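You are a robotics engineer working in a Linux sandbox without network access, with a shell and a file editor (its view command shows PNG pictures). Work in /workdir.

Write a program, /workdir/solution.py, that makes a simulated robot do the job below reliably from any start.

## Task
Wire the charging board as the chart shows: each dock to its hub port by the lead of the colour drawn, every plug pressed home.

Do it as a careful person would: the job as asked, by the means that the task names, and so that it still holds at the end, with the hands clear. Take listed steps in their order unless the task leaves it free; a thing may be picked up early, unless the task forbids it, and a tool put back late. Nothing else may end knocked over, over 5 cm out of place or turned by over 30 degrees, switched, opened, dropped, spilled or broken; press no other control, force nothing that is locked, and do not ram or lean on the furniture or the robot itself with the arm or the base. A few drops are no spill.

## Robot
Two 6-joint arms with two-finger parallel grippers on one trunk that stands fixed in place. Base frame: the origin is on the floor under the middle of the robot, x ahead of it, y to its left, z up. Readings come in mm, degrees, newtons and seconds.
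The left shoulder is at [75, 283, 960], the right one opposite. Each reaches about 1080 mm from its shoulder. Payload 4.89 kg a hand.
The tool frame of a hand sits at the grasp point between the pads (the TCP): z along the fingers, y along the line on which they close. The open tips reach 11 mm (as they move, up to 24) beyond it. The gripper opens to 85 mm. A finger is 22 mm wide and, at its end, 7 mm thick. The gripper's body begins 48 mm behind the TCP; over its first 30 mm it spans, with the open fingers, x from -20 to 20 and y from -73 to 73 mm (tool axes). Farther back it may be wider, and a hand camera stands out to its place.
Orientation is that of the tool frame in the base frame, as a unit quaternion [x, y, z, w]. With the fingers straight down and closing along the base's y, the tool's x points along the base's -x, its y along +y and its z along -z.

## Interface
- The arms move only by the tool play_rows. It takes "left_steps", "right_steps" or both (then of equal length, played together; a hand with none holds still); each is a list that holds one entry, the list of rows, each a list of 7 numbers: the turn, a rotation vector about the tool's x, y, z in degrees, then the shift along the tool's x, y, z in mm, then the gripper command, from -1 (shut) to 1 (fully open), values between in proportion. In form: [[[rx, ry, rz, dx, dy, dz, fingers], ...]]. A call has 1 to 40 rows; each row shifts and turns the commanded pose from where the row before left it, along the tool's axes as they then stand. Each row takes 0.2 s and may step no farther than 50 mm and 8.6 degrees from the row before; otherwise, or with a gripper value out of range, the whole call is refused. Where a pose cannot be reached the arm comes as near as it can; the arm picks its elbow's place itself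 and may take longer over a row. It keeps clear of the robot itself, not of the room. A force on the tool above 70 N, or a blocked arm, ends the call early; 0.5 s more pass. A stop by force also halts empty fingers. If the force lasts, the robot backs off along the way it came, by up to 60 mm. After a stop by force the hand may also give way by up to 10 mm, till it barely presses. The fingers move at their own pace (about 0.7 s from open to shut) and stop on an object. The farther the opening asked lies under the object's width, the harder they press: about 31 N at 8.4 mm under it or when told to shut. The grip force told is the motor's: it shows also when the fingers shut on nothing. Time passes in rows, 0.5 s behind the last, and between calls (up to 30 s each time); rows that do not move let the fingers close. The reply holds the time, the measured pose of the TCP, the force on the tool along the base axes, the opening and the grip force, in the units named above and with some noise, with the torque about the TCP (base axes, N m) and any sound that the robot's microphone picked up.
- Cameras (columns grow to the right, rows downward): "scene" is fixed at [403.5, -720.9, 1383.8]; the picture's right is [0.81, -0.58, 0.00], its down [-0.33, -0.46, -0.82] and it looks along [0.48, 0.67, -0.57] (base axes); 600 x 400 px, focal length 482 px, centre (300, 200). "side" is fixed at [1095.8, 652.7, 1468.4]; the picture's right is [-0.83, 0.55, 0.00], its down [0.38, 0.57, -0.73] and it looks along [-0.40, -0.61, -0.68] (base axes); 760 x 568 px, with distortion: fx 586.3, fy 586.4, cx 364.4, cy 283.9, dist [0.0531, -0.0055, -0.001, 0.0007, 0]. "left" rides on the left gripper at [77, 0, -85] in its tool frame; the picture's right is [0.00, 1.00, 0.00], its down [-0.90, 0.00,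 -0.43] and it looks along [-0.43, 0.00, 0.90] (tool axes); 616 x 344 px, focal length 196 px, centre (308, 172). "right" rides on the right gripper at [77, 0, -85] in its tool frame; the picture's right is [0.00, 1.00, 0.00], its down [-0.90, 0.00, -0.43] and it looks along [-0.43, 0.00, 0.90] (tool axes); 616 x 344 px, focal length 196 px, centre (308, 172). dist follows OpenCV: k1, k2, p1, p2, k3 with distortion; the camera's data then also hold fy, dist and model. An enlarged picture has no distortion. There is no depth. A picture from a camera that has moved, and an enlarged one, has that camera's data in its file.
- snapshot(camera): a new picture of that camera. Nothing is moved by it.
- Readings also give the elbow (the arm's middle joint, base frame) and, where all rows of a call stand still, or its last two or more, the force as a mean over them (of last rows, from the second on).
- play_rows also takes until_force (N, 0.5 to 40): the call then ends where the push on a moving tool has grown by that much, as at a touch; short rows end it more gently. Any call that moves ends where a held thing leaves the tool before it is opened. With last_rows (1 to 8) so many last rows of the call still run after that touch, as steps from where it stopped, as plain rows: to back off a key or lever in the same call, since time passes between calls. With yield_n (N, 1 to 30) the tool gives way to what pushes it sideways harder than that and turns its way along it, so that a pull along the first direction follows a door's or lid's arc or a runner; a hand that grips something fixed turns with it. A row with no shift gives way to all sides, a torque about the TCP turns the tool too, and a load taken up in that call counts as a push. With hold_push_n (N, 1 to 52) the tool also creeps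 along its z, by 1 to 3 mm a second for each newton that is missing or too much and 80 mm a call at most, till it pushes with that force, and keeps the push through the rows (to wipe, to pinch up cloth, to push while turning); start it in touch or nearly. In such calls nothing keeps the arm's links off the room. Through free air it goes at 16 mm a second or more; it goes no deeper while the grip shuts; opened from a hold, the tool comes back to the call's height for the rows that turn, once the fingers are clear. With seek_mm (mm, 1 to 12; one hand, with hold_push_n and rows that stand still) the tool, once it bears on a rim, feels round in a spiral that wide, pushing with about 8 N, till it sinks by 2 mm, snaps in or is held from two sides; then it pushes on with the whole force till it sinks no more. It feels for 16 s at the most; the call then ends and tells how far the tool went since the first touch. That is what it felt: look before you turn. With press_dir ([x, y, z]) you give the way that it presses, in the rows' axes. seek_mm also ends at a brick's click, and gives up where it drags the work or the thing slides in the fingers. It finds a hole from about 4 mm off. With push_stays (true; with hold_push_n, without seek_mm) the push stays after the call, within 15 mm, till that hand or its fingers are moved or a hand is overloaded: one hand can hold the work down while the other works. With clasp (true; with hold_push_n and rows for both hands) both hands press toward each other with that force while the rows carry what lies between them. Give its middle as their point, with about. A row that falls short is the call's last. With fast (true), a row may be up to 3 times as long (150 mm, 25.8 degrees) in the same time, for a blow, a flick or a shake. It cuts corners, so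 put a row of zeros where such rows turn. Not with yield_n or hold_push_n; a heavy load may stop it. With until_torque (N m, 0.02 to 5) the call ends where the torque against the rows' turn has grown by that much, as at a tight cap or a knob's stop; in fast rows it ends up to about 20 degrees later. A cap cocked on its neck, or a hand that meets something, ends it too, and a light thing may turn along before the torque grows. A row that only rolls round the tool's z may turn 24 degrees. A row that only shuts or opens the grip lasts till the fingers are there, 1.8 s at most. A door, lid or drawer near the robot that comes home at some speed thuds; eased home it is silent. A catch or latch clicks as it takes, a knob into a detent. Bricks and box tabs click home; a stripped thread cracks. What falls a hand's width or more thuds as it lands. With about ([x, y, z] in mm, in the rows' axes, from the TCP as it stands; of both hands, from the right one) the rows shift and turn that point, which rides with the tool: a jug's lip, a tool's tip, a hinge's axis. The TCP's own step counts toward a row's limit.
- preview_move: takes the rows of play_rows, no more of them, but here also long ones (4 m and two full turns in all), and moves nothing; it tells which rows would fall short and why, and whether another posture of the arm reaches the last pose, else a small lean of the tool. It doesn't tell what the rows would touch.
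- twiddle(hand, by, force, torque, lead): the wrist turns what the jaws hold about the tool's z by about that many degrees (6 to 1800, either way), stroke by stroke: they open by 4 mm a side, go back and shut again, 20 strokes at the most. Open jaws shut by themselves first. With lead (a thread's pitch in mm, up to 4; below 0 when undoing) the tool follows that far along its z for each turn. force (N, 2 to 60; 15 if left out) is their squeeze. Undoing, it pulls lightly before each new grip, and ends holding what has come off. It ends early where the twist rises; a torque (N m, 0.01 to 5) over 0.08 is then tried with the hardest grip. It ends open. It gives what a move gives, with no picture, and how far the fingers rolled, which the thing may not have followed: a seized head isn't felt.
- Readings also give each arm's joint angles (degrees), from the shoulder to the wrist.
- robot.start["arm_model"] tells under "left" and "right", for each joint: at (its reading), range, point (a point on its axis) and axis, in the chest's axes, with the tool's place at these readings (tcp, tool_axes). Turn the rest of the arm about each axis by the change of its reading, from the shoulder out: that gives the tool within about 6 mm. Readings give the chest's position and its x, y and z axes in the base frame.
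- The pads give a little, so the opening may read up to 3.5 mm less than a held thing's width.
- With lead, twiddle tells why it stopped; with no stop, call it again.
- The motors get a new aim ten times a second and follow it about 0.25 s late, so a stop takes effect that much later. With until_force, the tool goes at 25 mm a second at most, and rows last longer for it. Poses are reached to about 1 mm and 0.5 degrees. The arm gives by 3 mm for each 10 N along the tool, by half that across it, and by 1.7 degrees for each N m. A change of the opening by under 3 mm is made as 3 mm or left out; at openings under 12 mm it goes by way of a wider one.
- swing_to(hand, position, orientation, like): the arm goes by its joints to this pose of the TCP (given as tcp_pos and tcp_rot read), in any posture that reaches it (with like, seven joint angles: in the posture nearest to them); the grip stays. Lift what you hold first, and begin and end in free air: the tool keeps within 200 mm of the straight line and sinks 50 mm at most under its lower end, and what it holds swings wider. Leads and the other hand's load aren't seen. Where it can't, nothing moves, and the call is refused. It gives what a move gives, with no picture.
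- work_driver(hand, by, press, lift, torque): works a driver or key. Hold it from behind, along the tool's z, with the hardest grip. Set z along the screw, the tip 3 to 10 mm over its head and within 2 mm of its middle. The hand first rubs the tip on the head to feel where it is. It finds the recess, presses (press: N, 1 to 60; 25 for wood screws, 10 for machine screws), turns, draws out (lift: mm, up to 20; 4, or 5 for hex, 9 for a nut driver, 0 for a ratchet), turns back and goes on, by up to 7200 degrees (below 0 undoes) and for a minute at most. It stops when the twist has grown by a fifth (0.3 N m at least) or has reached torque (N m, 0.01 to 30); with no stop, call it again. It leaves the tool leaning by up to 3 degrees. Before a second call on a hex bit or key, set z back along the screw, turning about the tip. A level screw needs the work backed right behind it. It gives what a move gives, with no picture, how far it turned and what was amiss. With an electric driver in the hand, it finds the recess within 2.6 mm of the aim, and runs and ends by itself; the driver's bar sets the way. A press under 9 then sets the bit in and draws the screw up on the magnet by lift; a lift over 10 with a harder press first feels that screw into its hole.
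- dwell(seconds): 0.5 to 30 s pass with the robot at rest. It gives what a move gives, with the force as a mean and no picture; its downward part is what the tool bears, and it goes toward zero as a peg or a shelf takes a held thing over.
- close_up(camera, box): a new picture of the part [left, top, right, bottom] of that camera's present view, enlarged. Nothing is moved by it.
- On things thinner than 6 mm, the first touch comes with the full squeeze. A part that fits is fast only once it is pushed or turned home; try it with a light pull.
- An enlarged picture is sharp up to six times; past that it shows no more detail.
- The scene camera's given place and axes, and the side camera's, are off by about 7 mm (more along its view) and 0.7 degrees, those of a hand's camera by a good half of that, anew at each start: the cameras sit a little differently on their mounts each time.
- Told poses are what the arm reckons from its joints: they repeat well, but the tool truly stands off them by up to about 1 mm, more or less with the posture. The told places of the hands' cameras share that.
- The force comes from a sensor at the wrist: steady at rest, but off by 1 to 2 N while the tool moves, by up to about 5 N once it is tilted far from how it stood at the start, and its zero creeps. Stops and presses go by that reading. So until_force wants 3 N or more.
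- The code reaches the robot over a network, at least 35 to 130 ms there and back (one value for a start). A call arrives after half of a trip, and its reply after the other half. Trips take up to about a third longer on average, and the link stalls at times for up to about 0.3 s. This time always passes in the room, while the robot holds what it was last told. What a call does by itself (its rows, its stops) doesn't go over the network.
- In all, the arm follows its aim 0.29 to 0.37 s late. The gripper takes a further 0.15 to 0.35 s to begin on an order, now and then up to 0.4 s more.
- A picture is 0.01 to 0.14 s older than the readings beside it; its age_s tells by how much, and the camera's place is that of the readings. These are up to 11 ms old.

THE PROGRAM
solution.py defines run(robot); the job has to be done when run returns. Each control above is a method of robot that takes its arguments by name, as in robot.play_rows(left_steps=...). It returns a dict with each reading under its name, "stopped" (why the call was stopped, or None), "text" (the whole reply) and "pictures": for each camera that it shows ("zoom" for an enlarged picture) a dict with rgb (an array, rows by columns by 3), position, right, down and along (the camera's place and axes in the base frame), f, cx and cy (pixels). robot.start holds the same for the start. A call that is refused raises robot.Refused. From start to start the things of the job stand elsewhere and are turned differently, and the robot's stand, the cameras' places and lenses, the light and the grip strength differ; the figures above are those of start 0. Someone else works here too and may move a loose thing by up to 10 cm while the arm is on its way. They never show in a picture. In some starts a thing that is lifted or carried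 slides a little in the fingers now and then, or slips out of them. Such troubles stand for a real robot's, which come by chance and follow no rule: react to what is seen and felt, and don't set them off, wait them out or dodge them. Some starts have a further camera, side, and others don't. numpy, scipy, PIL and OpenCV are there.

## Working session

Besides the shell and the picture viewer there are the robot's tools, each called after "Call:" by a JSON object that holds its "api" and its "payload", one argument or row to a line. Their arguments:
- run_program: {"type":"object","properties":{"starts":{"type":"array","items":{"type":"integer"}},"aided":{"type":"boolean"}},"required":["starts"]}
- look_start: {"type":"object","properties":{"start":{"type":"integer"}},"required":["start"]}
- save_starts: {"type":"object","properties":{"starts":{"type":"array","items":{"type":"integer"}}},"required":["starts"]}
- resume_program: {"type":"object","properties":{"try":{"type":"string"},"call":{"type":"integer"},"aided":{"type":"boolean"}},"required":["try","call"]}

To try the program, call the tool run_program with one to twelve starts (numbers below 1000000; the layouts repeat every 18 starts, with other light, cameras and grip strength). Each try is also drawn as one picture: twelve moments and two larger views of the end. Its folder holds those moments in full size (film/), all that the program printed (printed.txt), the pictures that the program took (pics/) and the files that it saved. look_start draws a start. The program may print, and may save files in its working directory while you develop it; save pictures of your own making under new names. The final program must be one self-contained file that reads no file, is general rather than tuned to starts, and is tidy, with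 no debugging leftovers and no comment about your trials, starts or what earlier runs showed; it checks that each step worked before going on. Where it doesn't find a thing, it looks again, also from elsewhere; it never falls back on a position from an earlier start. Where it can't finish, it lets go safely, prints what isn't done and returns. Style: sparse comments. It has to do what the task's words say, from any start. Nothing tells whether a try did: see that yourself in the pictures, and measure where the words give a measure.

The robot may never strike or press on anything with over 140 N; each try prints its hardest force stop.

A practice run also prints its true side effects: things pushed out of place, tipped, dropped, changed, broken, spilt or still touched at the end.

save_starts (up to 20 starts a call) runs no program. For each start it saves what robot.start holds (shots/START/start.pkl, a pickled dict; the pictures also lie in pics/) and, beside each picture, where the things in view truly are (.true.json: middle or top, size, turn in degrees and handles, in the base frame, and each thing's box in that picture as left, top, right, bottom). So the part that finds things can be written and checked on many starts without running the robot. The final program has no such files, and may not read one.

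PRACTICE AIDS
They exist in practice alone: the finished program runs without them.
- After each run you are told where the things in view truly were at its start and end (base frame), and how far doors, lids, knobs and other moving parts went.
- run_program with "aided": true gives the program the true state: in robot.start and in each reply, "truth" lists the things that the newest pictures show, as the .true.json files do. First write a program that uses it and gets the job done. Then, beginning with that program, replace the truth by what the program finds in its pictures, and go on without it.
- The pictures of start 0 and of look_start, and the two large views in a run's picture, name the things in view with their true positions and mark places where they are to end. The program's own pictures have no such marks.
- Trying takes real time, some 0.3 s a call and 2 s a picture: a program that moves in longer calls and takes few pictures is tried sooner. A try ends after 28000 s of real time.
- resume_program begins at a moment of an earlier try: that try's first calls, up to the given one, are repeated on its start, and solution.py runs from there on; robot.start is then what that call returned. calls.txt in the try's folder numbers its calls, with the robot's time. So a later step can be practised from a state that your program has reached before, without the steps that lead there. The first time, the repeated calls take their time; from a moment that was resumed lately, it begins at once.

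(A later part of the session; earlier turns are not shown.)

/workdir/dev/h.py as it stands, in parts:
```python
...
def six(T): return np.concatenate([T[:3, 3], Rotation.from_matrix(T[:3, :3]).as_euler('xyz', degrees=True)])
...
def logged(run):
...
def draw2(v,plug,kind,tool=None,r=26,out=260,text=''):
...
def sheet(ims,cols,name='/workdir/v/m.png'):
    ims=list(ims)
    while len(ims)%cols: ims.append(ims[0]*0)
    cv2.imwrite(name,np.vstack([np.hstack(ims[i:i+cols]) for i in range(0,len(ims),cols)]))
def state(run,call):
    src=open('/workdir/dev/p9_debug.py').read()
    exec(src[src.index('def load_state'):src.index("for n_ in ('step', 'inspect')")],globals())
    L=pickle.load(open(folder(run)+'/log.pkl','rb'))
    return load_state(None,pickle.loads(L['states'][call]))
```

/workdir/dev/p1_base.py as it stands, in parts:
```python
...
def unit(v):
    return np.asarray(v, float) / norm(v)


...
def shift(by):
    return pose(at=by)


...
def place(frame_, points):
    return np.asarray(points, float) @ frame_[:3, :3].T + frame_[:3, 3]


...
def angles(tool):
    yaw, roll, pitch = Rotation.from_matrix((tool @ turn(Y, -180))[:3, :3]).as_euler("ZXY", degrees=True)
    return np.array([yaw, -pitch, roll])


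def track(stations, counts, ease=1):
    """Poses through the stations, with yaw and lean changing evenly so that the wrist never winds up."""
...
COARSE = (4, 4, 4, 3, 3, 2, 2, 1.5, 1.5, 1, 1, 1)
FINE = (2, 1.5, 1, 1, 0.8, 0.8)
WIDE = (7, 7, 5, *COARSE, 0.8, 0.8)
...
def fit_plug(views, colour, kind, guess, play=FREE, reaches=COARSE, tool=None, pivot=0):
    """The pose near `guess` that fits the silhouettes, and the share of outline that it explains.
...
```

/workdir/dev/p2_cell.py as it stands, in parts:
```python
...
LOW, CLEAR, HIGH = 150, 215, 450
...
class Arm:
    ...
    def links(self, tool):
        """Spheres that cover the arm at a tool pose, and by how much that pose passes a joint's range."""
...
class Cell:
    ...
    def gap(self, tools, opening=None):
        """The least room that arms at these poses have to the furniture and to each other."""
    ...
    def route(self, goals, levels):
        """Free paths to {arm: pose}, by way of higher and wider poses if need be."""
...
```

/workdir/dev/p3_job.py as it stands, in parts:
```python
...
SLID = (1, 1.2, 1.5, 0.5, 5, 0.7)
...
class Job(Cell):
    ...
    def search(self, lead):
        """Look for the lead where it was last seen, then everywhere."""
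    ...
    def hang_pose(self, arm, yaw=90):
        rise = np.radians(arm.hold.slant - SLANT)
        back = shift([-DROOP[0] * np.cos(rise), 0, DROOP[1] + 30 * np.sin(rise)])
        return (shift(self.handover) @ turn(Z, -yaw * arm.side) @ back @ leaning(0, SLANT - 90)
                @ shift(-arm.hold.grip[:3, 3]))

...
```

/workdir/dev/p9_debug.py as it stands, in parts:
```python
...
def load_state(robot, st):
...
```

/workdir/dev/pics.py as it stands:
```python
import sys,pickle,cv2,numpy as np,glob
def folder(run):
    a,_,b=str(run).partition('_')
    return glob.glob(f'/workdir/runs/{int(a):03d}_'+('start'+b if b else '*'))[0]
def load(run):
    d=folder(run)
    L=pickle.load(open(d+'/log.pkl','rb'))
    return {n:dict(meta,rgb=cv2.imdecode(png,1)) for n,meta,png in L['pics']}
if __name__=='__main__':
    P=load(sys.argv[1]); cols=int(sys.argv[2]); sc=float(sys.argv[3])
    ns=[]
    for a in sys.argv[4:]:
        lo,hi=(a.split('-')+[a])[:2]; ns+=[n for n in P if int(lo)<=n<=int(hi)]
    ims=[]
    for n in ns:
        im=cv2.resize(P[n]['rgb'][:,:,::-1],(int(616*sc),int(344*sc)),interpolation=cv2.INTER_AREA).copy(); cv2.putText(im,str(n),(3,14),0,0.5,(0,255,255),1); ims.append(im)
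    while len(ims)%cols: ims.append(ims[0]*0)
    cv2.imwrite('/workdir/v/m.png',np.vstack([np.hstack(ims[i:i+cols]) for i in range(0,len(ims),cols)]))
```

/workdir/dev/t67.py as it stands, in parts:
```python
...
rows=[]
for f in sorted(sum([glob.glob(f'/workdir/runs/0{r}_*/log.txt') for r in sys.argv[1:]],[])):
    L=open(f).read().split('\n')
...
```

View /workdir/v/m.png

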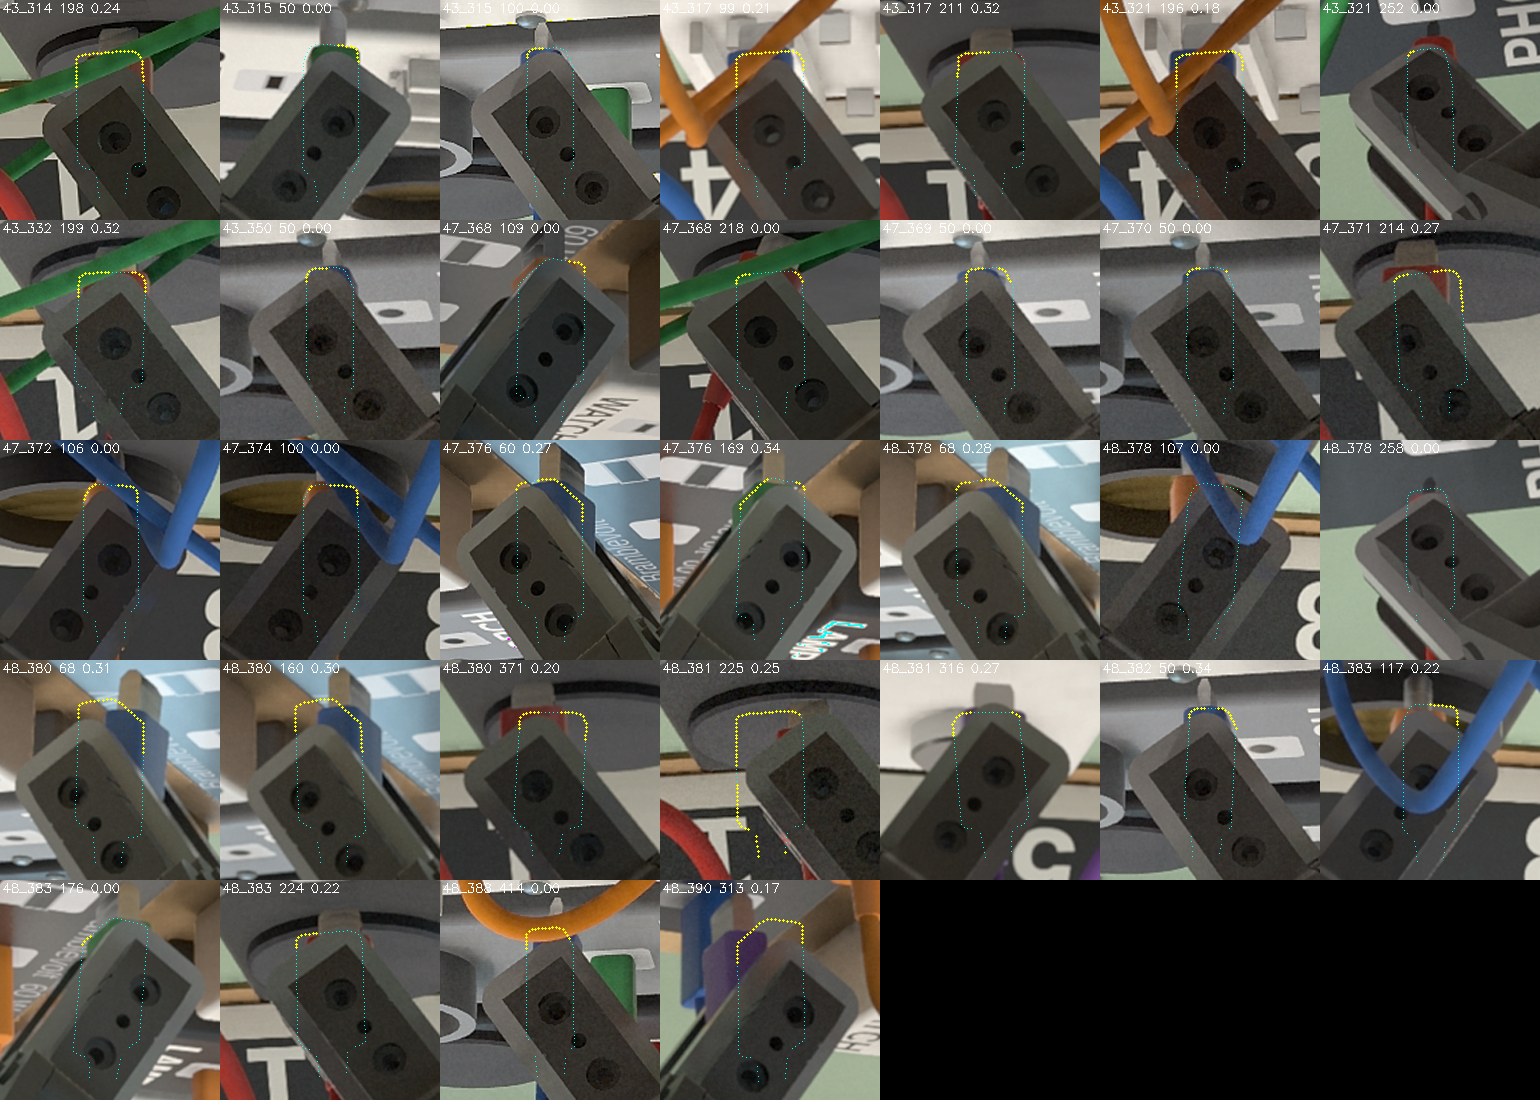

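```bash
cd /workdir; cat > dev/t69.py <<'EOF'
exec(open('/workdir/dev/h.py').read())
import glob
ims=[];n=0
for f in sorted(sum([glob.glob(f'/workdir/runs/0{r}_*/log.pkl') for r in sys.argv[1:]],[])):
    d=f.split('/')[-2]; run=d[1:3]+'_'+d.split('start')[1]
    L=pickle.load(open(f,'rb'))
    if not any(len(x['views'])==2 and x['out'][1]<0.55 for x in L['fits']): continue
    last=-99
    for x in logged(run):
        if len(x['views'])==2 and x['out'][1]<0.55:
            if x['n']-last<20: last=x['n']; continue
            last=x['n']
            g=x['guess']; ray=unit(g[:3,3]-x['views'][0].eye)
            fits=[fit_plug(x['views'],x['colour'],x['kind'],shift(d*ray)@g,x['play'],WIDE,x['tool']) for d in (-8,-4,4,8)]
            best=max(fits,key=lambda r:r[1])
            better=best[1]>x['out'][1]+0.15 and best[1]>0.35
            print(run,x['n'],x['colour'],x['kind'].width,'score %.2f'%x['out'][1],np.round([r[1] for r in fits],2),six(inv(g)@best[0])[[0,1,2,4]] if better else '')
            if better: ims.append(draw2(x['views'][1],best[0],x['kind'],x['tool'],r=22,out=220,text=f"{run} {x['n']} {best[1]:.2f}"))
sheet(ims,7)
EOF
python dev/t69.py 43 47 48
```

```text
43_314 149 green 11 score 0.53 [0.25 0.57 0.43 0.24] 
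43_314 198 red 8 score 0.24 [0.24 0.34 0.25 0.25] 
43_315 50 green 11 score 0.00 [0.25 0.13 0.25 0.25] 
43_315 100 blue 13 score 0.00 [0.22 0.13 0.49 0.27] [ 0.12 -1.34 -1.6  -2.45]
43_317 99 blue 8 score 0.21 [0.25 0.25 0.5  0.25] [ 0.8   1.07 -2.37  1.55]
43_317 211 red 8 score 0.32 [0.23 0.   0.37 0.25] 
43_320 60 blue 17 score 0.48 [0.28 0.76 0.25 0.25] [-0.73 -1.88  3.    5.13]
43_320 216 green 10 score 0.49 [0.25 0.4  0.58 0.24] 
43_320 265 red 8 score 0.39 [0.   0.   0.35 0.22] 
43_321 100 green 11 score 0.44 [0.22 0.55 0.25 0.25] 
43_321 196 blue 8 score 0.18 [0.25 0.25 0.74 0.25] [ 0.69 -0.39 -1.83  0.08]
43_321 252 red 13 score 0.00 [0.25 0.   0.39 0.24] [ 3.41  0.76 -1.17 -4.66]
43_321 387 green 11 score 0.38 [0.24 0.23 0.36 0.26] 
43_332 199 red 8 score 0.32 [0.27 0.2  0.   0.25] 
43_332 256 purple 17 score 0.55 [0.   0.28 0.55 0.24] 
43_335 99 blue 8 score 0.38 [0.25 0.23 0.25 0.25] 
43_335 158 green 17 score 0.42 [0.28 0.   0.25 0.25] 
43_335 255 purple 17 score 0.41 [0.22 0.34 0.41 0.22] 
43_350 50 blue 13 score 0.00 [0.25 0.25 0.25 0.25] 
43_356 99 orange 10 score 0.50 [0.56 0.55 0.25 0.36] 
43_356 307 purple 17 score 0.45 [0.   0.32 0.46 0.19] 
47_368 109 orange 17 score 0.00 [0.25 0.23 0.25 0.25] 
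47_368 204 red 8 score 0.39 [0.24 0.37 0.67 0.24] [ 0.73  0.24 -2.25 -9.46]
47_369 50 blue 13 score 0.00 [0.25 0.17 0.39 0.26] [-0.2  -0.59 -2.28 -3.2 ]
47_369 101 orange 11 score 0.39 [0.17 0.23 0.39 0.22] 
47_370 50 blue 13 score 0.00 [0.25 0.15 0.38 0.26] [-0.07 -0.76 -1.55 -4.71]
47_371 214 red 8 score 0.27 [0.25 0.23 0.8  0.79] [ 1.02  0.56 -3.37  0.86]
47_372 106 orange 11 score 0.00 [0.34 0.18 0.13 0.25] 
47_374 100 orange 11 score 0.00 [0.26 0.25 0.   0.25] 
47_375 122 orange 10 score 0.50 [0.   0.81 0.24 0.28] [-1.01 -0.62  4.08 -1.3 ]
47_376 60 blue 17 score 0.27 [0.54 0.6  0.2  0.24] [-0.72  1.07  3.69  3.9 ]
47_376 169 green 17 score 0.34 [0.24 0.27 0.26 0.25] 
47_377 100 orange 11 score 0.44 [0.21 0.35 0.29 0.29] 
48_378 68 blue 17 score 0.28 [0.32 0.51 0.22 0.27] [-1.65 -2.15  3.76  1.78]
48_378 107 orange 11 score 0.00 [0.21 0.63 0.25 0.25] [ 1.04 -0.36  3.65  1.55]
48_378 258 red 13 score 0.00 [0.   0.   0.22 0.25] 
48_380 68 blue 17 score 0.31 [0.39 0.45 0.21 0.21] 
48_380 160 blue 17 score 0.30 [0.29 0.51 0.25 0.23] [-0.28 -0.82  3.45  2.08]
48_380 201 orange 10 score 0.51 [0.28 0.52 0.24 0.22] 
48_380 263 orange 10 score 0.50 [0.47 0.54 0.25 0.28] 
48_380 331 green 17 score 0.53 [0.2  0.45 0.38 0.19] 
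48_380 371 red 8 score 0.20 [0.25 0.25 0.81 0.87] [ 2.78  0.7  -4.01 -0.18]
48_381 225 red 8 score 0.25 [0.   0.25 0.25 0.25] 
48_381 316 purple 8 score 0.27 [0.25 0.25 0.25 0.25] 
48_382 50 blue 13 score 0.34 [0.25 0.29 0.75 0.25] [ 0.04 -0.67 -0.9  -2.73]
48_383 117 orange 11 score 0.22 [0.22 0.   0.25 0.25] 
48_383 176 green 17 score 0.00 [0.25 0.   0.22 0.25] 
48_383 224 red 8 score 0.22 [0.25 0.   0.25 0.25] 
48_383 299 purple 17 score 0.53 [0.12 0.47 0.39 0.23] 
48_384 159 green 17 score 0.47 [0.25 0.23 0.63 0.26] [ 0.45  0.19 -2.77 -2.92]
48_388 414 blue 13 score 0.00 [0.25 0.25 0.   0.23] 
48_390 219 red 8 score 0.52 [0.27 0.21 0.33 0.25] 
48_390 313 purple 17 score 0.17 [0.39 0.39 0.22 0.25] [-1.51 -0.07  5.35  0.15]
```

View /workdir/v/m.png

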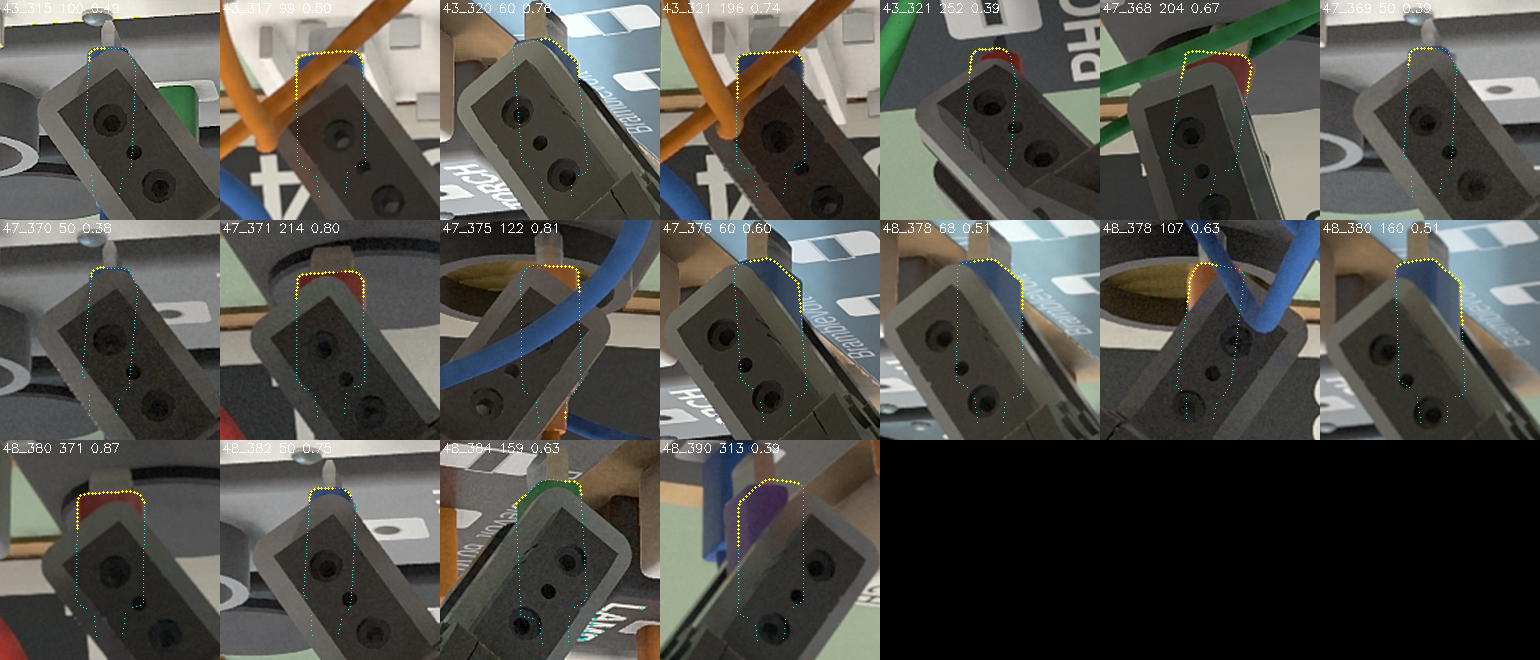

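```bash
cd /workdir; cat > dev/t70.py <<'EOF'
exec(open('/workdir/dev/h.py').read())
import glob,re
from multiprocessing import Pool
def tip(kind,p): return place(p,(kind.length/2+kind.metal)*X)
def one(f):
    d=f.split('/')[-2]; run=d[1:3]+'_'+d.split('start')[1]
    T=open(folder(run)+'/log.txt').read().split('\n'); F=logged(run); out=[]
    for k,x in enumerate(F):
        if len(x['views'])!=2 or x['out'][1]>0.7: continue
        i=next(j for j,l in enumerate(T) if l.startswith(f"[{x['n']} ") and 'fit 2' in l)
        res=None;snap=False;seek=False
        for l in T[i+1:i+12]:
            if 'regrip' in l or 'fit 2' in l: break
            snap|='snap' in l; seek|='seek' in l
            if 'push 22' in l: res=np.array(re.search(r'tip \[(.*?)\]',l)[1].split(),float); break
        used=x['out'][0] if x['out'][1]>=0.35 else F[k+1]['out'][0]
        g=x['guess']; V=x['views']; a=(x['colour'],x['kind']); ray=unit(g[:3,3]-V[0].eye)
        alts={}
        alts['wide4']=max([fit_plug(V,*a,shift(d*ray)@g,x['play'],WIDE,x['tool']) for d in (-6,-3,3,6)],key=lambda r:r[1])
        own=fit_plug(V[:1],*a,g,SLID,WIDE,x['tool'])[0]
        alts['fine']=max([fit_plug(V,*a,shift(d*ray)@own,x['play'],FINE,x['tool']) for d in range(-8,9,2)],key=lambda r:r[1])
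        alts['fineg']=max([fit_plug(V,*a,shift(d*ray)@g,x['play'],COARSE[3:],x['tool']) for d in range(-8,9,2)],key=lambda r:r[1])
        row=dict(run=run,n=x['n'],c=x['colour'],w=x['kind'].width,s=x['out'][1],seek=seek,res=res[:2] if snap and res is not None else None,
                 alts={k_:(v[1],(tip(x['kind'],v[0])-tip(x['kind'],used))[:2],six(inv(g)@v[0])[4]) for k_,v in alts.items()})
        out.append(row)
    return out
if __name__=='__main__':
    fs=sorted(sum([glob.glob(f'/workdir/runs/0{r}_*/log.pkl') for r in sys.argv[1:]],[]))
    R=sum(Pool(2).map(one,fs),[]); pickle.dump(R,open('/workdir/dev/two.pkl','wb'))
EOF
time OMP_NUM_THREADS=1 python dev/t70.py 43 47 48; cat > dev/t71.py <<'EOF'
import pickle,numpy as np
np.set_printoptions(precision=1,suppress=True)
R=[r for r in pickle.load(open('/workdir/dev/two.pkl','rb')) if r['res'] is not None]
print(len(R))
for lo,hi in ((0,0.35),(0.35,0.55),(0.55,0.71)):
    S=[r for r in R if lo<=r['s']<hi]
    print(lo,hi,len(S),'seeks',sum(r['seek'] for r in S),'old',np.percentile([np.linalg.norm(r['res']) for r in S],[50,75,90,100]))
    for k in ('wide4','fine','fineg'):
        for m in (0.0,0.1,0.15):
            e=[np.linalg.norm(r['res']+(r['alts'][k][1] if r['alts'][k][0]>max(r['s']+m,0.35) else 0)) for r in S]
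            print('   ',k,m,np.percentile(e,[50,75,90,100]),'mean %.2f'%np.mean(e),sum(r['alts'][k][0]>max(r['s']+m,0.35) for r in S))
for r in R:
    if r['s']<0.35: print(r['run'],r['n'],r['c'],r['w'],int(r['seek']),r['res'],*[f"| {v[0]:.2f} {r['res']+v[1]} {v[2]:.0f}" for v in r['alts'].values()])
EOF
python dev/t71.py
```

```text
109
0 0.35 26 seeks 9 old [1.  1.6 2.8 5.5]
    wide4 0.0 [0.5 1.  1.9 5.5] mean 0.96 11
    wide4 0.1 [0.5 1.  1.9 5.5] mean 0.97 10
    wide4 0.15 [0.5 1.  1.9 5.5] mean 0.97 10
    fine 0.0 [0.7 1.  2.3 5.5] mean 1.06 14
    fine 0.1 [0.7 1.2 2.3 5.5] mean 1.07 12
    fine 0.15 [0.7 1.  1.9 5.5] mean 1.01 11
    fineg 0.0 [0.8 1.2 2.  5.5] mean 1.05 12
    fineg 0.1 [0.6 1.  1.9 5.5] mean 0.98 10
    fineg 0.15 [0.6 1.2 1.9 5.5] mean 1.03 7
0.35 0.55 19 seeks 5 old [1.  1.7 2.8 4.2]
    wide4 0.0 [0.7 1.5 2.1 4.1] mean 1.10 13
    wide4 0.1 [0.8 1.4 1.9 4.1] mean 1.07 4
    wide4 0.15 [0.7 1.2 1.9 4.1] mean 1.03 3
    fine 0.0 [1.  1.6 2.  3.4] mean 1.15 15
    fine 0.1 [0.9 1.5 1.9 3.4] mean 1.08 5
    fine 0.15 [0.9 1.5 2.1 4.1] mean 1.15 3
    fineg 0.0 [0.7 1.5 2.  3.6] mean 1.05 12
    fineg 0.1 [0.8 1.5 2.3 4.1] mean 1.20 3
    fineg 0.15 [0.8 1.5 2.1 4.1] mean 1.13 2
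0.55 0.71 64 seeks 5 old [0.7 1.1 1.5 2.3]
    wide4 0.0 [0.7 1.2 1.8 2.6] mean 0.88 30
    wide4 0.1 [0.7 1.1 1.6 2.3] mean 0.81 4
    wide4 0.15 [0.7 1.1 1.5 2.3] mean 0.82 2
    fine 0.0 [0.7 1.2 1.7 2.3] mean 0.86 45
    fine 0.1 [0.7 1.1 1.5 2.3] mean 0.82 3
    fine 0.15 [0.7 1.1 1.5 2.3] mean 0.82 1
    fineg 0.0 [0.7 1.2 1.7 2.3] mean 0.84 31
    fineg 0.1 [0.7 1.1 1.5 2.3] mean 0.82 1
    fineg 0.15 [0.7 1.1 1.5 2.3] mean 0.82 1
43_314 198 red 8 0 [-0.1 -0.5] | 0.34 [-0.1 -1.5] 5 | 0.45 [-0.1 -0.7] -0 | 0.38 [-0.1 -0.7] -0
43_315 50 green 11 0 [0.1 0. ] | 0.25 [ 5.2 -0. ] 0 | 0.38 [0.4 0. ] 0 | 0.05 [ 2.  -0.1] -2
43_315 100 blue 13 1 [-0.7 -0.3] | 0.46 [-0.2 -0.2] -2 | 0.51 [-0.3 -0.1] -3 | 0.43 [-0.4 -0.2] -3
43_317 99 blue 8 1 [-0.4  1.5] | 0.57 [-0.  0.] 2 | 0.48 [-0.3  0.3] -3 | 0.42 [ 0.  -0.2] 1
43_317 211 red 8 0 [ 0.3 -0.2] | 0.53 [ 0.9 -0.1] -3 | 0.50 [ 0.7 -0.2] -2 | 0.38 [ 0.9 -0.2] -2
43_321 196 blue 8 1 [0.1 1.3] | 0.68 [ 0.2 -0.3] 0 | 0.55 [ 0.2 -0.2] 0 | 0.65 [ 0.2 -0.4] -0
43_321 252 red 13 0 [-0.1 -0.2] | 0.26 [ 5.4 -0.2] -3 | 0.30 [ 8.9 -0.1] -1 | 0.25 [ 2.2 -0.1] -4
43_332 199 red 8 0 [ 0.8 -1.1] | 0.35 [ 0.7 -0.7] 4 | 0.41 [ 0.7 -0.5] 2 | 0.22 [ 0.7 -0.6] 2
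43_350 50 blue 13 0 [1. 0.] | 0.28 [7.3 0.1] 1 | 0.29 [2.5 0. ] -0 | 0.06 [2.5 0.1] -0
47_368 109 orange 17 0 [ 1.6 -0. ] | 0.25 [6.1 0.1] -1 | 0.30 [-0.1 -0. ] -1 | 0.04 [-0.2 -0.2] 3
47_369 50 blue 13 1 [-0.9 -0.2] | 0.33 [-1.2 -0.1] -3 | 0.28 [-1.1 -0.1] -2 | 0.24 [-0.3 -0.1] -3
47_370 50 blue 13 0 [-0.4  0. ] | 0.25 [ 4.6 -0.1] 0 | 0.26 [ 6.5 -0.1] -0 | 0.02 [ 6.4 -0.2] -0
47_371 214 red 8 1 [0.4 2.6] | 0.82 [ 0.5 -0.7] 0 | 0.83 [ 0.4 -0.8] 1 | 0.80 [ 0.4 -0.7] 1
47_372 106 orange 11 0 [0.1 0.2] | 0.29 [-0. -3.] 4 | 0.34 [-0.1 -4. ] 5 | 0.09 [-0.  -3.7] 5
47_374 100 orange 11 0 [ 0.2 -0.1] | 0.31 [ 0.  -4.4] 2 | 0.31 [-0.  -4.4] 2 | 0.05 [ 0.1 -3. ] 1
47_376 70 blue 17 1 [ 3.1 -0.4] | 0.60 [ 0.8 -0.4] 2 | 0.59 [ 0.8 -0.3] 1 | 0.48 [ 0.9 -0.3] 1
47_376 169 green 17 0 [0.5 0.1] | 0.34 [-1.3  0. ] 1 | 0.41 [-0.7  0.1] 0 | 0.36 [1.7 0.1] 5
48_378 68 blue 17 0 [0.7 0.1] | 0.59 [ 0.  -0.1] 2 | 0.43 [-1.7 -1.6] -1 | 0.40 [-0.2 -0.2] 2
48_378 107 orange 11 1 [0.1 2.3] | 0.67 [-0.1  1.4] 5 | 0.66 [-0.   1.3] 1 | 0.58 [-0.   1.3] 2
48_378 258 red 13 0 [ 0.1 -0.5] | 0.25 [ 4.9 -0.3] -1 | 0.25 [ 4.8 -0.3] -1 | 0.00 [-7.1 -2. ] 0
48_380 160 blue 17 0 [1.6 0.1] | 0.54 [-0.6  0. ] 1 | 0.55 [-0.7  0.1] -0 | 0.42 [-0.8  0. ] -1
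48_382 50 blue 13 0 [-0.2  0.1] | 0.76 [-0.3  0.2] -2 | 0.75 [-0.2  0.2] -1 | 0.76 [-0.2  0.2] -1
48_383 117 orange 11 0 [-0.2  2.2] | 0.25 [-0.2  4.8] -0 | 0.25 [-0.2  4. ] 0 | 0.00 [-0.2 -4.2] 1
48_383 224 red 8 1 [ 0.5 -2.9] | 0.25 [0.4 3.2] -2 | 0.25 [0.3 4.5] -1 | 0.10 [ 0.6 -2.6] 2
48_388 414 blue 13 0 [ 0.9 -0.5] | 0.25 [-3.8 -0.5] 0 | 0.25 [-5.4 -0.4] 1 | 0.00 [-5.4 -0.5] 1
48_388 441 blue 17 1 [5.5 0. ] | 0.25 [ 8.6 -0. ] 2 | 0.25 [ 7.5 -0. ] 1 | 0.00 [-2.2  0.2] 0
real	0m58.731s
user	1m48.302s
sys	0m5.095s
```

```bash
cd /workdir; sed -n 40,80p dev/h.py; cat dev/ed.py; cat > dev/t72.py <<'EOF'
exec(open('/workdir/dev/h.py').read())
job=state('48_378',212)
arm=job.arms[1]; r=job.arms[0]
print(six(arm.aim),angles(arm.aim),arm.links(arm.aim)[1],job.gap({a:a.aim for a in job.arms}))
hang=job.hang_pose(arm); print(six(hang),angles(hang),arm.links(hang)[1])
for t in track([arm.aim,hang],[12]): print(t[:3,3],angles(t),round(arm.links(t)[1],1),round(job.gap({arm:t,r:r.aim}),1))
EOF
python dev/t72.py
```

```text
    ims=list(ims)
    while len(ims)%cols: ims.append(ims[0]*0)
    cv2.imwrite(name,np.vstack([np.hstack(ims[i:i+cols]) for i in range(0,len(ims),cols)]))
def state(run,call):
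    src=open('/workdir/dev/p9_debug.py').read()
    exec(src[src.index('def load_state'):src.index("for n_ in ('step', 'inspect')")],globals())
    L=pickle.load(open(folder(run)+'/log.pkl','rb'))
    return load_state(None,pickle.loads(L['states'][call]))
class F:
    def __init__(s,p): s.p='/workdir/dev/'+p; s.s=open(s.p).read()
    def sub(s,a,b):
        assert s.s.count(a)==1,(s.s.count(a),a)
        s.s=s.s.replace(a,b); s.save(); return s
    def between(s,a,b,new):
        i=s.s.index(a); j=s.s.index(b,i); s.s=s.s[:i]+new+s.s[j:]; s.save(); return s
    def save(s): open(s.p,'w').write(s.s)
p1,p2,p3,p9=F('p1_base.py'),F('p2_cell.py'),F('p3_job.py'),F('p9_debug.py')
[ 772.8   416.6  1156.9    -0.79  -77.11  114.43] [ 113.66 -102.89   -0.18] 1.2710048428338236 -11.271004842833824
[ 698.85  -45.32 1311.88 -180.    -55.    -90.  ] [ 90. -55.   0.] -20.618835327964483
[ 766.64  378.11 1169.82] [111.69 -98.9   -0.16] 4.9 -14.9
[ 760.47  339.61 1182.73] [109.71 -94.9   -0.15] 8.4 -18.4
[ 754.31  301.12 1195.65] [107.74 -90.91  -0.13] 11.2 -21.2
[ 748.15  262.63 1208.56] [105.77 -86.92  -0.12] 11.4 -21.4
[ 741.99  224.13 1221.48] [103.8  -82.93  -0.1 ] 8.7 -18.7
[ 735.82  185.64 1234.39] [101.83 -78.94  -0.09] 4.9 -14.9
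[ 729.66  147.15 1247.31] [ 99.86 -74.95  -0.07] 0.9 -10.9
[ 723.5   108.65 1260.22] [ 97.89 -70.96  -0.06] -3.3 158.4
[ 717.33   70.16 1273.14] [ 95.91 -66.97  -0.04] -7.6 158.4
[ 711.17   31.67 1286.05] [ 93.94 -62.98  -0.03] -12.0 158.4
[ 705.01   -6.83 1298.97] [ 91.97 -58.99  -0.01] -16.3 158.4
[ 698.85  -45.32 1311.88] [ 90. -55.   0.] -20.6 158.4
```

```bash
cd /workdir; cat > dev/t73.py <<'EOF'
exec(open('/workdir/dev/h.py').read())
import glob,re,collections
C=collections.Counter()
for f in sorted(sum([glob.glob(f'/workdir/runs/0{r}_*/log.txt') for r in sys.argv[1:]],[])):
    d=f.split('/')[-2]; run=d[1:3]+'_'+d.split('start')[1]
    L=pickle.load(open(folder(run)+'/log.pkl','rb'))
    src=open('/workdir/dev/p9_debug.py').read(); exec(src[src.index('def load_state'):src.index("for n_ in ('step', 'inspect')")],globals())
    for m in re.finditer(r'\[(\d+) \d+s\] +hoisted',open(f).read()):
        n=int(m[1])
        if n not in L['states']: continue
        job=load_state(None,pickle.loads(L['states'][n]))
        arm=next((a for a in job.arms if a.hold),None)
        if arm is None: continue
        ex=max(arm.links(t)[1] for t in track([arm.aim,job.hang_pose(arm)],[12]))
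        try: job.route({arm:job.hang_pose(arm)},{arm:HIGH}); ok=True
        except NoWay: ok=False
        C[ex>0,ok]+=1
        if ex>-2: print(run,n,arm.name,arm.aim[:3,3],angles(arm.aim),'here %.1f worst %.1f'%(arm.links(arm.aim)[1],ex),ok)
print(C)
EOF
python dev/t73.py 43 47 48
```

```text
43_307 35 left [ 733.56  249.15 1155.21] [  90.   -109.85    0.  ] here -9.4 worst 8.2 True
43_307 86 right [ 782.94 -276.23 1155.26] [ -90.   -109.85    0.  ] here -3.4 worst 7.2 True
43_307 136 left [ 779.23  454.66 1155.18] [ 100.   -109.96    0.  ] here -10.4 worst 4.4 True
43_307 186 right [ 782.82 -276.09 1155.47] [ -90.   -110.38    0.  ] here -2.6 worst 7.4 True
43_307 234 left [ 779.45  454.71 1155.17] [ 100.   -110.12    0.  ] here -10.2 worst 4.4 True
43_314 35 right [ 735.54 -357.46 1153.84] [ -90.  -109.9    0. ] here -15.4 worst 3.7 True
43_314 85 left [ 779.07  408.59 1154.28] [ 100.   -110.09    0.  ] here -10.9 worst 6.2 True
43_314 134 left [ 778.83  404.73 1155.17] [ 100.   -110.28    0.  ] here -10.8 worst 6.4 True
43_314 183 right [ 780.85 -425.35 1154.39] [-100.   -109.73    0.  ] here -11.4 worst 5.4 True
43_314 231 left [ 778.69  426.38 1154.14] [ 100.   -110.25    0.  ] here -11.8 worst 5.4 True
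43_315 35 left [ 690.6    76.18 1156.27] [  75.   -109.95    0.  ] here -9.3 worst 8.7 True
43_315 85 right [ 683.88 -474.5  1155.82] [ -90.   -109.78    0.  ] here -24.1 worst -1.3 True
43_315 136 left [ 690.15  105.59 1155.77] [  75.   -110.31    0.  ] here -11.0 worst 7.3 True
43_315 198 right [ 683.9 -483.4 1155.7] [ -90.   -110.01   -0.  ] here -24.7 worst -1.5 True
43_315 246 left [ 690.18  255.4  1155.92] [  75.   -110.15    0.  ] here -20.2 worst 1.2 True
43_317 84 right [ 779.09 -475.11 1155.26] [-100.   -109.92    0.  ] here -4.5 worst 3.8 True
43_317 134 left [ 783.2   261.94 1154.56] [  90.   -110.16    0.  ] here -1.4 worst 8.1 True
43_317 196 right [ 778.6  -479.24 1154.44] [-100.   -110.17   -0.  ] here -3.5 worst 3.7 True
43_317 243 left [ 783.26  274.33 1155.41] [  90.   -109.56    0.  ] here -3.3 worst 7.4 True
43_319 35 right [ 735.21 -426.51 1154.86] [ -90. -110.    0.] here -19.5 worst 1.2 True
43_319 85 left [ 778.79  434.89 1154.87] [ 100.   -110.21    0.  ] here -11.9 worst 5.1 True
43_319 135 left [ 779.47  443.01 1154.73] [ 100.   -110.12    0.  ] here -11.7 worst 4.8 True
43_319 185 right [ 780.71 -325.86 1155.22] [-100.   -110.02    0.  ] here -4.6 worst 10.1 True
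43_319 233 left [ 734.1   404.59 1155.91] [  90.   -110.68    0.  ] here -18.5 worst 2.2 True
43_320 35 right [ 732.89 -375.78 1154.37] [ -90.   -109.83    0.  ] here -16.5 worst 2.6 True
43_320 85 left [ 732.84  481.89 1155.34] [  90.   -109.93    0.  ] here -16.0 worst -0.7 True
43_320 136 left [ 732.91  475.59 1155.31] [  90.   -109.73    0.  ] here -17.3 worst -0.6 True
43_320 250 right [ 739.82 -279.36 1154.37] [ -75.   -109.97    0.  ] here -5.5 worst 0.6 True
43_320 374 left [ 732.81  461.59 1154.8 ] [  90. -110.   -0.] here -20.1 worst -0.2 True
43_320 432 left [ 731.69  457.13 1154.55] [  90.   -110.07    0.  ] here -21.4 worst -0.1 True
43_321 35 left [ 690.2  181.  1155. ] [  75.  -110.2    0. ] here -15.4 worst 4.3 True
43_321 85 left [ 690.27  352.71 1156.02] [  75.   -110.15    0.  ] here -26.6 worst -1.1 True
43_321 134 left [ 779.18  386.67 1155.44] [ 100.   -109.96    0.  ] here -9.7 worst 7.2 True
43_321 181 right [ 690.64 -376.15 1155.3 ] [ -75.   -109.84    0.  ] here -28.1 worst -1.9 True
43_321 237 right [ 734.06 -218.58 1154.59] [ -90.   -110.13    0.  ] here -8.2 worst 9.7 True
43_332 35 right [ 733.77 -358.15 1155.61] [ -90. -110.    0.] here -15.6 worst 3.7 True
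43_332 84 left [ 778.64  409.66 1154.62] [ 100.   -109.85    0.  ] here -10.8 worst 6.1 True
43_332 135 left [ 779.13  406.49 1154.96] [ 100.   -110.05   -0.  ] here -10.7 worst 6.3 True
43_332 184 right [ 779.64 -424.46 1155.1 ] [-100.   -109.88    0.  ] here -11.5 worst 5.4 True
43_332 231 left [ 733.05  431.28 1155.87] [  90.   -109.98    0.  ] here -19.8 worst 1.1 True
43_335 84 right [ 780.19 -474.45 1155.25] [-100.   -110.06    0.  ] here -3.2 worst 3.9 True
43_335 133 left [ 783.8   263.48 1155.31] [  90.  -110.1    0. ] here -1.0 worst 8.0 True
43_335 183 right [ 779.75 -480.49 1155.41] [-100.   -110.14    0.  ] here -0.9 worst 3.7 True
43_335 230 left [ 783.06  276.1  1155.07] [  90.   -110.23    0.  ] here -2.8 worst 7.4 True
43_338 35 right [ 734.35 -273.56 1153.84] [ -90.  -110.2   -0. ] here -10.9 worst 6.8 True
43_338 84 left [ 733.1  483.6 1155.1] [  90.   -110.21    0.  ] here -15.4 worst -0.7 True
43_338 133 left [ 733.01  476.03 1154.63] [  90.  -110.2   -0. ] here -17.2 worst -0.5 True
43_338 196 right [ 741.28 -279.93 1155.1 ] [ -75.   -109.85    0.  ] here -3.4 worst 0.6 True
43_350 35 right [ 735.8  -357.62 1156.09] [ -90.   -109.78    0.  ] here -15.4 worst 3.7 True
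43_350 84 left [ 779.49  408.56 1155.6 ] [ 100.   -109.71    0.  ] here -10.6 worst 6.1 True
43_350 134 left [ 778.98  404.3  1156.51] [ 100.   -109.69    0.  ] here -10.4 worst 6.3 True
43_350 183 right [ 781.47 -425.3  1155.74] [-100. -110.    0.] here -10.9 worst 5.4 True
43_350 232 left [ 779.16  424.35 1156.02] [ 100.   -110.29    0.  ] here -11.4 worst 5.5 True
43_356 35 right [ 734.85 -278.35 1154.26] [ -90.   -109.98    0.  ] here -11.0 worst 6.5 True
43_356 84 left [ 734.84  480.05 1155.59] [  90.   -110.03   -0.  ] here -15.0 worst -0.6 True
43_356 133 left [ 734.53  473.22 1154.49] [  90.   -109.89    0.  ] here -16.9 worst -0.5 True
43_356 182 right [ 741.25 -280.26 1154.82] [ -75.   -109.65    0.  ] here -3.7 worst 0.5 True
43_356 229 left [ 733.5   452.39 1153.93] [  90.   -109.98    0.  ] here -21.0 worst 0.0 True
43_356 281 left [ 734.17  463.13 1155.39] [  90.   -110.14    0.  ] here -19.0 worst -0.2 True
47_366 35 right [ 780.97 -426.5  1154.98] [-100.   -109.86    0.  ] here -11.5 worst 5.5 True
47_366 84 left [ 783.2   305.44 1154.3 ] [  90.   -110.05   -0.  ] here -2.8 worst 6.0 True
47_366 134 left [ 733.42  317.62 1155.39] [  90.   -109.93    0.  ] here -13.2 worst 5.2 True
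47_366 196 right [ 780.98 -442.26 1154.39] [-100.   -109.74    0.  ] here -11.6 worst 4.8 True
47_366 243 left [ 739.   403.7 1156.4] [  89.56 -109.7     0.51] here -18.1 worst 1.9 True
47_367 88 left [ 784.18  305.06 1156.66] [  90.  -110.3    0. ] here -0.1 worst 6.0 True
47_367 137 left [ 740.74  303.77 1156.  ] [  75.   -110.11    0.  ] here -1.8 worst 0.2 True
47_367 186 right [ 781.47 -425.33 1156.15] [-100.   -109.79    0.  ] here -11.2 worst 5.4 True
47_367 234 left [ 741.    304.55 1156.4 ] [  75.   -110.04    0.  ] here -1.1 worst 0.1 True
47_368 35 right [ 782.74 -326.88 1154.55] [ -90.   -110.01    0.  ] here -0.8 worst 5.0 True
47_368 84 left [ 779.03  407.91 1153.65] [ 100.   -110.13   -0.  ] here -10.9 worst 6.2 True
47_368 133 left [ 778.55  404.4  1154.85] [ 100. -110.    0.] here -10.6 worst 6.4 True
47_368 182 right [ 782.98 -326.33 1155.36] [ -90.  -110.1    0. ] here -0.0 worst 5.1 True
47_368 275 left [ 733.62  426.09 1154.82] [  90.   -109.83    0.  ] here -19.4 worst 1.2 True
47_369 35 right [ 685.89 -474.7  1154.51] [ -90.  -110.1    0. ] here -24.1 worst -1.2 True
47_369 86 left [ 689.69  105.69 1155.06] [  75.   -110.38    0.  ] here -11.1 worst 7.3 True
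47_369 141 left [ 690.56   76.66 1155.42] [  75.   -109.89    0.  ] here -9.2 worst 8.7 True
47_369 196 right [ 685.95 -483.63 1154.24] [ -90.   -110.24    0.  ] here -24.7 worst -1.4 True
47_369 243 left [ 689.41  255.87 1155.12] [  75.   -110.37    0.  ] here -20.3 worst 1.3 True
47_370 35 right [ 734.62 -474.85 1155.61] [ -90.   -109.96   -0.  ] here -16.4 worst -0.5 True
47_370 85 left [ 732.77  356.26 1155.51] [  90.  -109.9   -0. ] here -15.4 worst 3.4 True
47_370 134 left [ 738.4  353.2 1154. ] [  89.7  -109.92    0.41] here -15.2 worst 3.5 True
47_370 183 right [ 734.21 -375.18 1155.31] [ -90.   -109.71    0.  ] here -16.4 worst 2.7 True
47_370 231 left [ 732.99  356.48 1155.19] [  90.   -109.87    0.  ] here -15.4 worst 3.4 True
47_371 35 right [ 779.55 -476.18 1154.93] [-100.   -109.93    0.  ] here -3.5 worst 3.8 True
47_371 137 left [ 783.44  261.4  1154.33] [  90.   -109.81   -0.  ] here -1.7 worst 8.0 True
47_371 199 right [ 779.17 -480.57 1154.8 ] [-100.   -109.94    0.  ] here -2.1 worst 3.6 True
47_371 253 left [ 783.66  273.63 1154.67] [  90.  -109.7    0. ] here -2.9 worst 7.4 True
47_372 35 right [ 729.89 -477.79 1156.17] [-100.   -103.02    0.  ] here -12.8 worst 0.4 True
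47_372 91 left [ 741.09  270.63 1155.5 ] [  75.   -109.98    0.  ] here -3.9 worst 0.9 True
47_372 140 left [ 740.67  253.47 1156.08] [  75.   -109.65    0.  ] here -4.7 worst 1.5 True
47_372 202 right [ 734.58 -475.81 1156.03] [ -90.  -110.2    0. ] here -16.1 worst -0.5 True
47_372 249 left [ 734.46  277.56 1154.99] [  90.   -109.76    0.  ] here -10.9 worst 6.5 True
47_373 35 right [ 735.57 -426.35 1153.95] [ -90.   -110.12    0.  ] here -19.5 worst 1.3 True
47_373 85 left [ 779.03  434.71 1154.28] [ 100.   -110.02    0.  ] here -12.1 worst 5.0 True
47_373 134 left [ 779.08  442.88 1154.25] [ 100.   -110.06    0.  ] here -12.0 worst 4.8 True
47_373 196 right [ 781.02 -326.24 1153.73] [-100.   -109.91    0.  ] here -4.9 worst 10.0 True
47_373 244 left [ 733.49  505.24 1154.41] [  90.   -110.31    0.  ] here -9.1 worst -0.9 True
47_374 35 right [ 735.74 -276.03 1155.64] [ -90.   -110.08    0.  ] here -11.0 worst 6.7 True
47_374 85 left [ 733.29  481.39 1155.58] [  90.   -110.19    0.  ] here -15.7 worst -0.7 True
47_374 135 left [ 737.8  471.9 1154.4] [  89.85 -109.23    0.21] here -15.1 worst -0.7 True
47_374 210 right [ 742.51 -279.03 1155.8 ] [ -75.   -109.61    0.  ] here -1.5 worst 0.6 True
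47_375 35 right [ 693.2  -374.3  1155.43] [ -75.   -109.68    0.  ] here -27.8 worst -1.9 True
47_375 156 left [ 690.32  355.44 1155.81] [  75.   -110.04   -0.  ] here -26.8 worst -1.3 True
47_375 205 right [ 736.08 -219.35 1155.08] [ -90.   -109.69    0.  ] here -7.8 worst 9.5 True
47_375 253 left [ 779.37  390.13 1155.88] [ 100.   -110.28    0.  ] here -10.1 worst 7.1 True
47_376 35 right [ 779.6  -477.12 1155.18] [-100.   -109.91    0.  ] here -3.0 worst 3.6 True
47_376 95 left [ 728.76  352.82 1155.69] [ 100.   -109.88    0.  ] here -9.3 worst 8.3 True
47_376 144 left [ 778.46  353.61 1156.22] [ 100.   -109.85    0.  ] here -8.2 worst 8.8 True
47_376 193 right [ 784.2 -375.3 1156.6] [ -99.65 -109.09   -0.4 ] here -8.6 worst 7.4 True
47_376 240 left [ 778.75  362.56 1156.23] [ 100.   -109.78    0.  ] here -8.6 worst 8.3 True
47_377 35 right [ 685.31 -376.81 1155.17] [ -90.   -109.62    0.  ] here -18.0 worst 1.8 True
47_377 85 left [ 683.32  187.45 1155.85] [  90.   -109.85    0.  ] here -7.1 worst 10.6 True
47_377 135 left [ 683.75  353.89 1156.09] [  90.   -110.05    0.  ] here -16.8 worst 2.9 True
47_377 210 right [ 684.5 -388.  1160.8] [ -89.66 -108.64    0.06] here -18.6 worst 1.0 True
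47_377 258 left [ 683.95  372.73 1156.07] [  90.   -110.16    0.  ] here -18.0 worst 2.1 True
48_378 42 right [ 779.32 -474.39 1154.2 ] [-100.   -110.03   -0.  ] here -4.7 worst 3.8 True
48_378 92 left [ 778.67  456.35 1155.86] [ 100.  -109.9    0. ] here -10.4 worst 4.4 True
48_378 158 left [ 781.96  357.52 1158.17] [ 90.   -95.17   0.  ] here -8.8 worst -0.6 True
48_378 212 left [ 772.8  416.6 1156.9] [ 113.66 -102.89   -0.18] here 1.3 worst 11.4 False
48_378 290 left [ 779.73  356.5  1155.88] [ 100.   -110.02    0.  ] here -8.0 worst 8.8 True
48_378 384 left [ 777.86  393.59 1156.19] [ 100.   -103.35    0.  ] here -6.1 worst 5.2 True
48_378 560 left [ 779.73  455.22 1157.32] [100.   -94.63   0.  ] here -6.9 worst -0.3 True
48_379 35 right [ 785.03 -276.11 1155.93] [ -90.  -109.9    0. ] here -1.2 worst 7.3 True
48_379 85 left [ 779.61  453.57 1154.86] [ 100.   -109.98    0.  ] here -10.4 worst 4.4 True
48_379 134 left [ 741.65  273.54 1156.62] [  75.   -102.26    0.  ] here -7.9 worst -1.1 True
48_379 226 right [ 784.32 -296.29 1157.5 ] [ -90.   -102.78    0.  ] here -7.0 worst 4.4 True
48_379 249 right [ 785.15 -312.24 1157.73] [-90.   -94.69   0.  ] here -5.4 worst 1.1 True
48_379 298 right [ 785.43 -277.06 1154.75] [ -90.   -109.93    0.  ] here -0.9 worst 7.2 True
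48_379 345 left [ 779.65  454.39 1155.47] [ 100.   -109.94    0.  ] here -10.1 worst 4.4 True
48_380 42 right [ 778.59 -426.72 1155.01] [-100.   -110.12   -0.  ] here -11.7 worst 5.4 True
48_380 184 left [ 779.64  403.94 1154.39] [ 100.  -109.9    0. ] here -10.5 worst 6.5 True
48_380 299 left [ 779.51  404.06 1155.25] [ 100.   -109.72    0.  ] here -10.4 worst 6.5 True
48_380 356 right [ 733.41 -326.57 1155.04] [ -90.  -110.1   -0. ] here -13.8 worst 4.9 True
48_380 427 left [ 779.78  402.47 1154.25] [ 100.   -110.38    0.  ] here -10.7 worst 6.7 True
48_381 35 right [ 780.8  -424.53 1156.41] [-100.   -110.29   -0.  ] here -10.7 worst 5.7 True
48_381 148 left [ 734.05  416.88 1155.96] [  90.   -109.83    0.  ] here -18.9 worst 1.7 True
48_381 210 right [ 735.37 -425.16 1156.1 ] [ -90.   -109.91   -0.  ] here -19.3 worst 1.4 True
48_381 301 left [ 779.42  404.48 1155.79] [ 100.   -110.24    0.  ] here -10.8 worst 6.6 True
48_382 35 right [ 780.82 -372.55 1157.8 ] [-100.   -109.97    0.  ] here -8.7 worst 8.0 True
48_382 84 left [ 777.79  455.75 1156.09] [ 100.   -110.15    0.  ] here -11.2 worst 4.4 True
48_382 134 left [ 777.71  455.3  1155.49] [ 100.  -109.7   -0. ] here -11.6 worst 4.3 True
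48_382 201 right [ 780.49 -374.44 1155.04] [-100. -110.    0.] here -9.2 worst 7.8 True
48_382 289 left [ 732.46  356.88 1154.9 ] [  90.   -110.07    0.  ] here -15.6 worst 3.8 True
48_383 49 right [ 779.52 -424.26 1153.98] [-100.   -109.66    0.  ] here -11.3 worst 5.3 True
48_383 102 left [ 679.85  405.84 1154.6 ] [ 100.  -110.3   -0. ] here -13.9 worst 5.3 True
48_383 151 left [ 783.5   321.78 1154.46] [  90.  -109.8    0. ] here -0.4 worst 5.1 True
48_383 209 right [ 779.82 -433.37 1157.02] [-100.  -102.8    0. ] here -8.1 worst 3.3 True
48_384 35 right [ 779.84 -422.84 1154.94] [-100.   -110.18   -0.  ] here -11.4 worst 5.7 True
48_384 84 left [ 784.7   305.86 1154.25] [  90.   -110.16    0.  ] here -0.1 worst 6.0 True
48_384 134 left [ 733.87  319.7  1155.42] [  90.   -109.86    0.  ] here -13.3 worst 5.1 True
48_384 190 right [ 779.78 -442.86 1155.01] [-100.   -109.87    0.  ] here -11.9 worst 4.8 True
48_384 237 left [ 734.1   407.02 1155.42] [  90.   -109.96   -0.  ] here -18.4 worst 2.2 True
48_385 208 left [ 782.9   306.33 1155.43] [  90.   -109.86   -0.  ] here -2.9 worst 5.8 True
48_385 258 left [ 739.34  304.75 1155.5 ] [  75.   -109.77   -0.  ] here -4.0 worst 0.1 True
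48_385 307 right [ 780.06 -424.09 1154.7 ] [-100.   -110.01    0.  ] here -11.5 worst 5.4 True
48_385 354 left [ 739.49  305.16 1155.9 ] [  75.   -109.87    0.  ] here -3.6 worst 0.1 True
48_388 42 right [ 732.68 -476.16 1153.92] [ -90.   -109.98    0.  ] here -17.5 worst -0.6 True
48_388 92 left [ 733.12  356.09 1154.87] [  90.   -109.72    0.  ] here -15.3 worst 3.4 True
48_388 155 left [ 732.99  355.81 1154.2 ] [  90.   -109.84    0.  ] here -15.4 worst 3.4 True
48_388 218 right [ 732.79 -374.21 1154.38] [ -90.   -110.07    0.  ] here -16.6 worst 2.8 True
48_388 376 right [ 724.69 -470.78 1153.61] [-110.   -103.07    0.  ] here -5.3 worst 4.9 True
48_388 464 left [ 729.2  360.3 1155.3] [  90.72 -111.09   -0.1 ] here -15.9 worst 3.9 True
48_390 42 right [ 730.53 -474.68 1156.58] [-100.   -103.25   -0.  ] here -12.7 worst 0.7 True
48_390 91 left [ 740.35  269.87 1155.05] [  75.   -110.16    0.  ] here -5.0 worst 1.1 True
48_390 142 left [ 739.83  252.51 1155.57] [  75.   -109.96    0.  ] here -5.8 worst 1.7 True
48_390 204 right [ 734.54 -477.05 1154.97] [ -90.   -109.62    0.  ] here -16.1 worst -0.7 True
48_390 271 left [ 740.77  278.39 1154.56] [  75.   -109.92    0.  ] here -4.4 worst 0.6 True
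Counter({(np.True_, True): 139, (np.False_, True): 45, (np.True_, False): 1})
```

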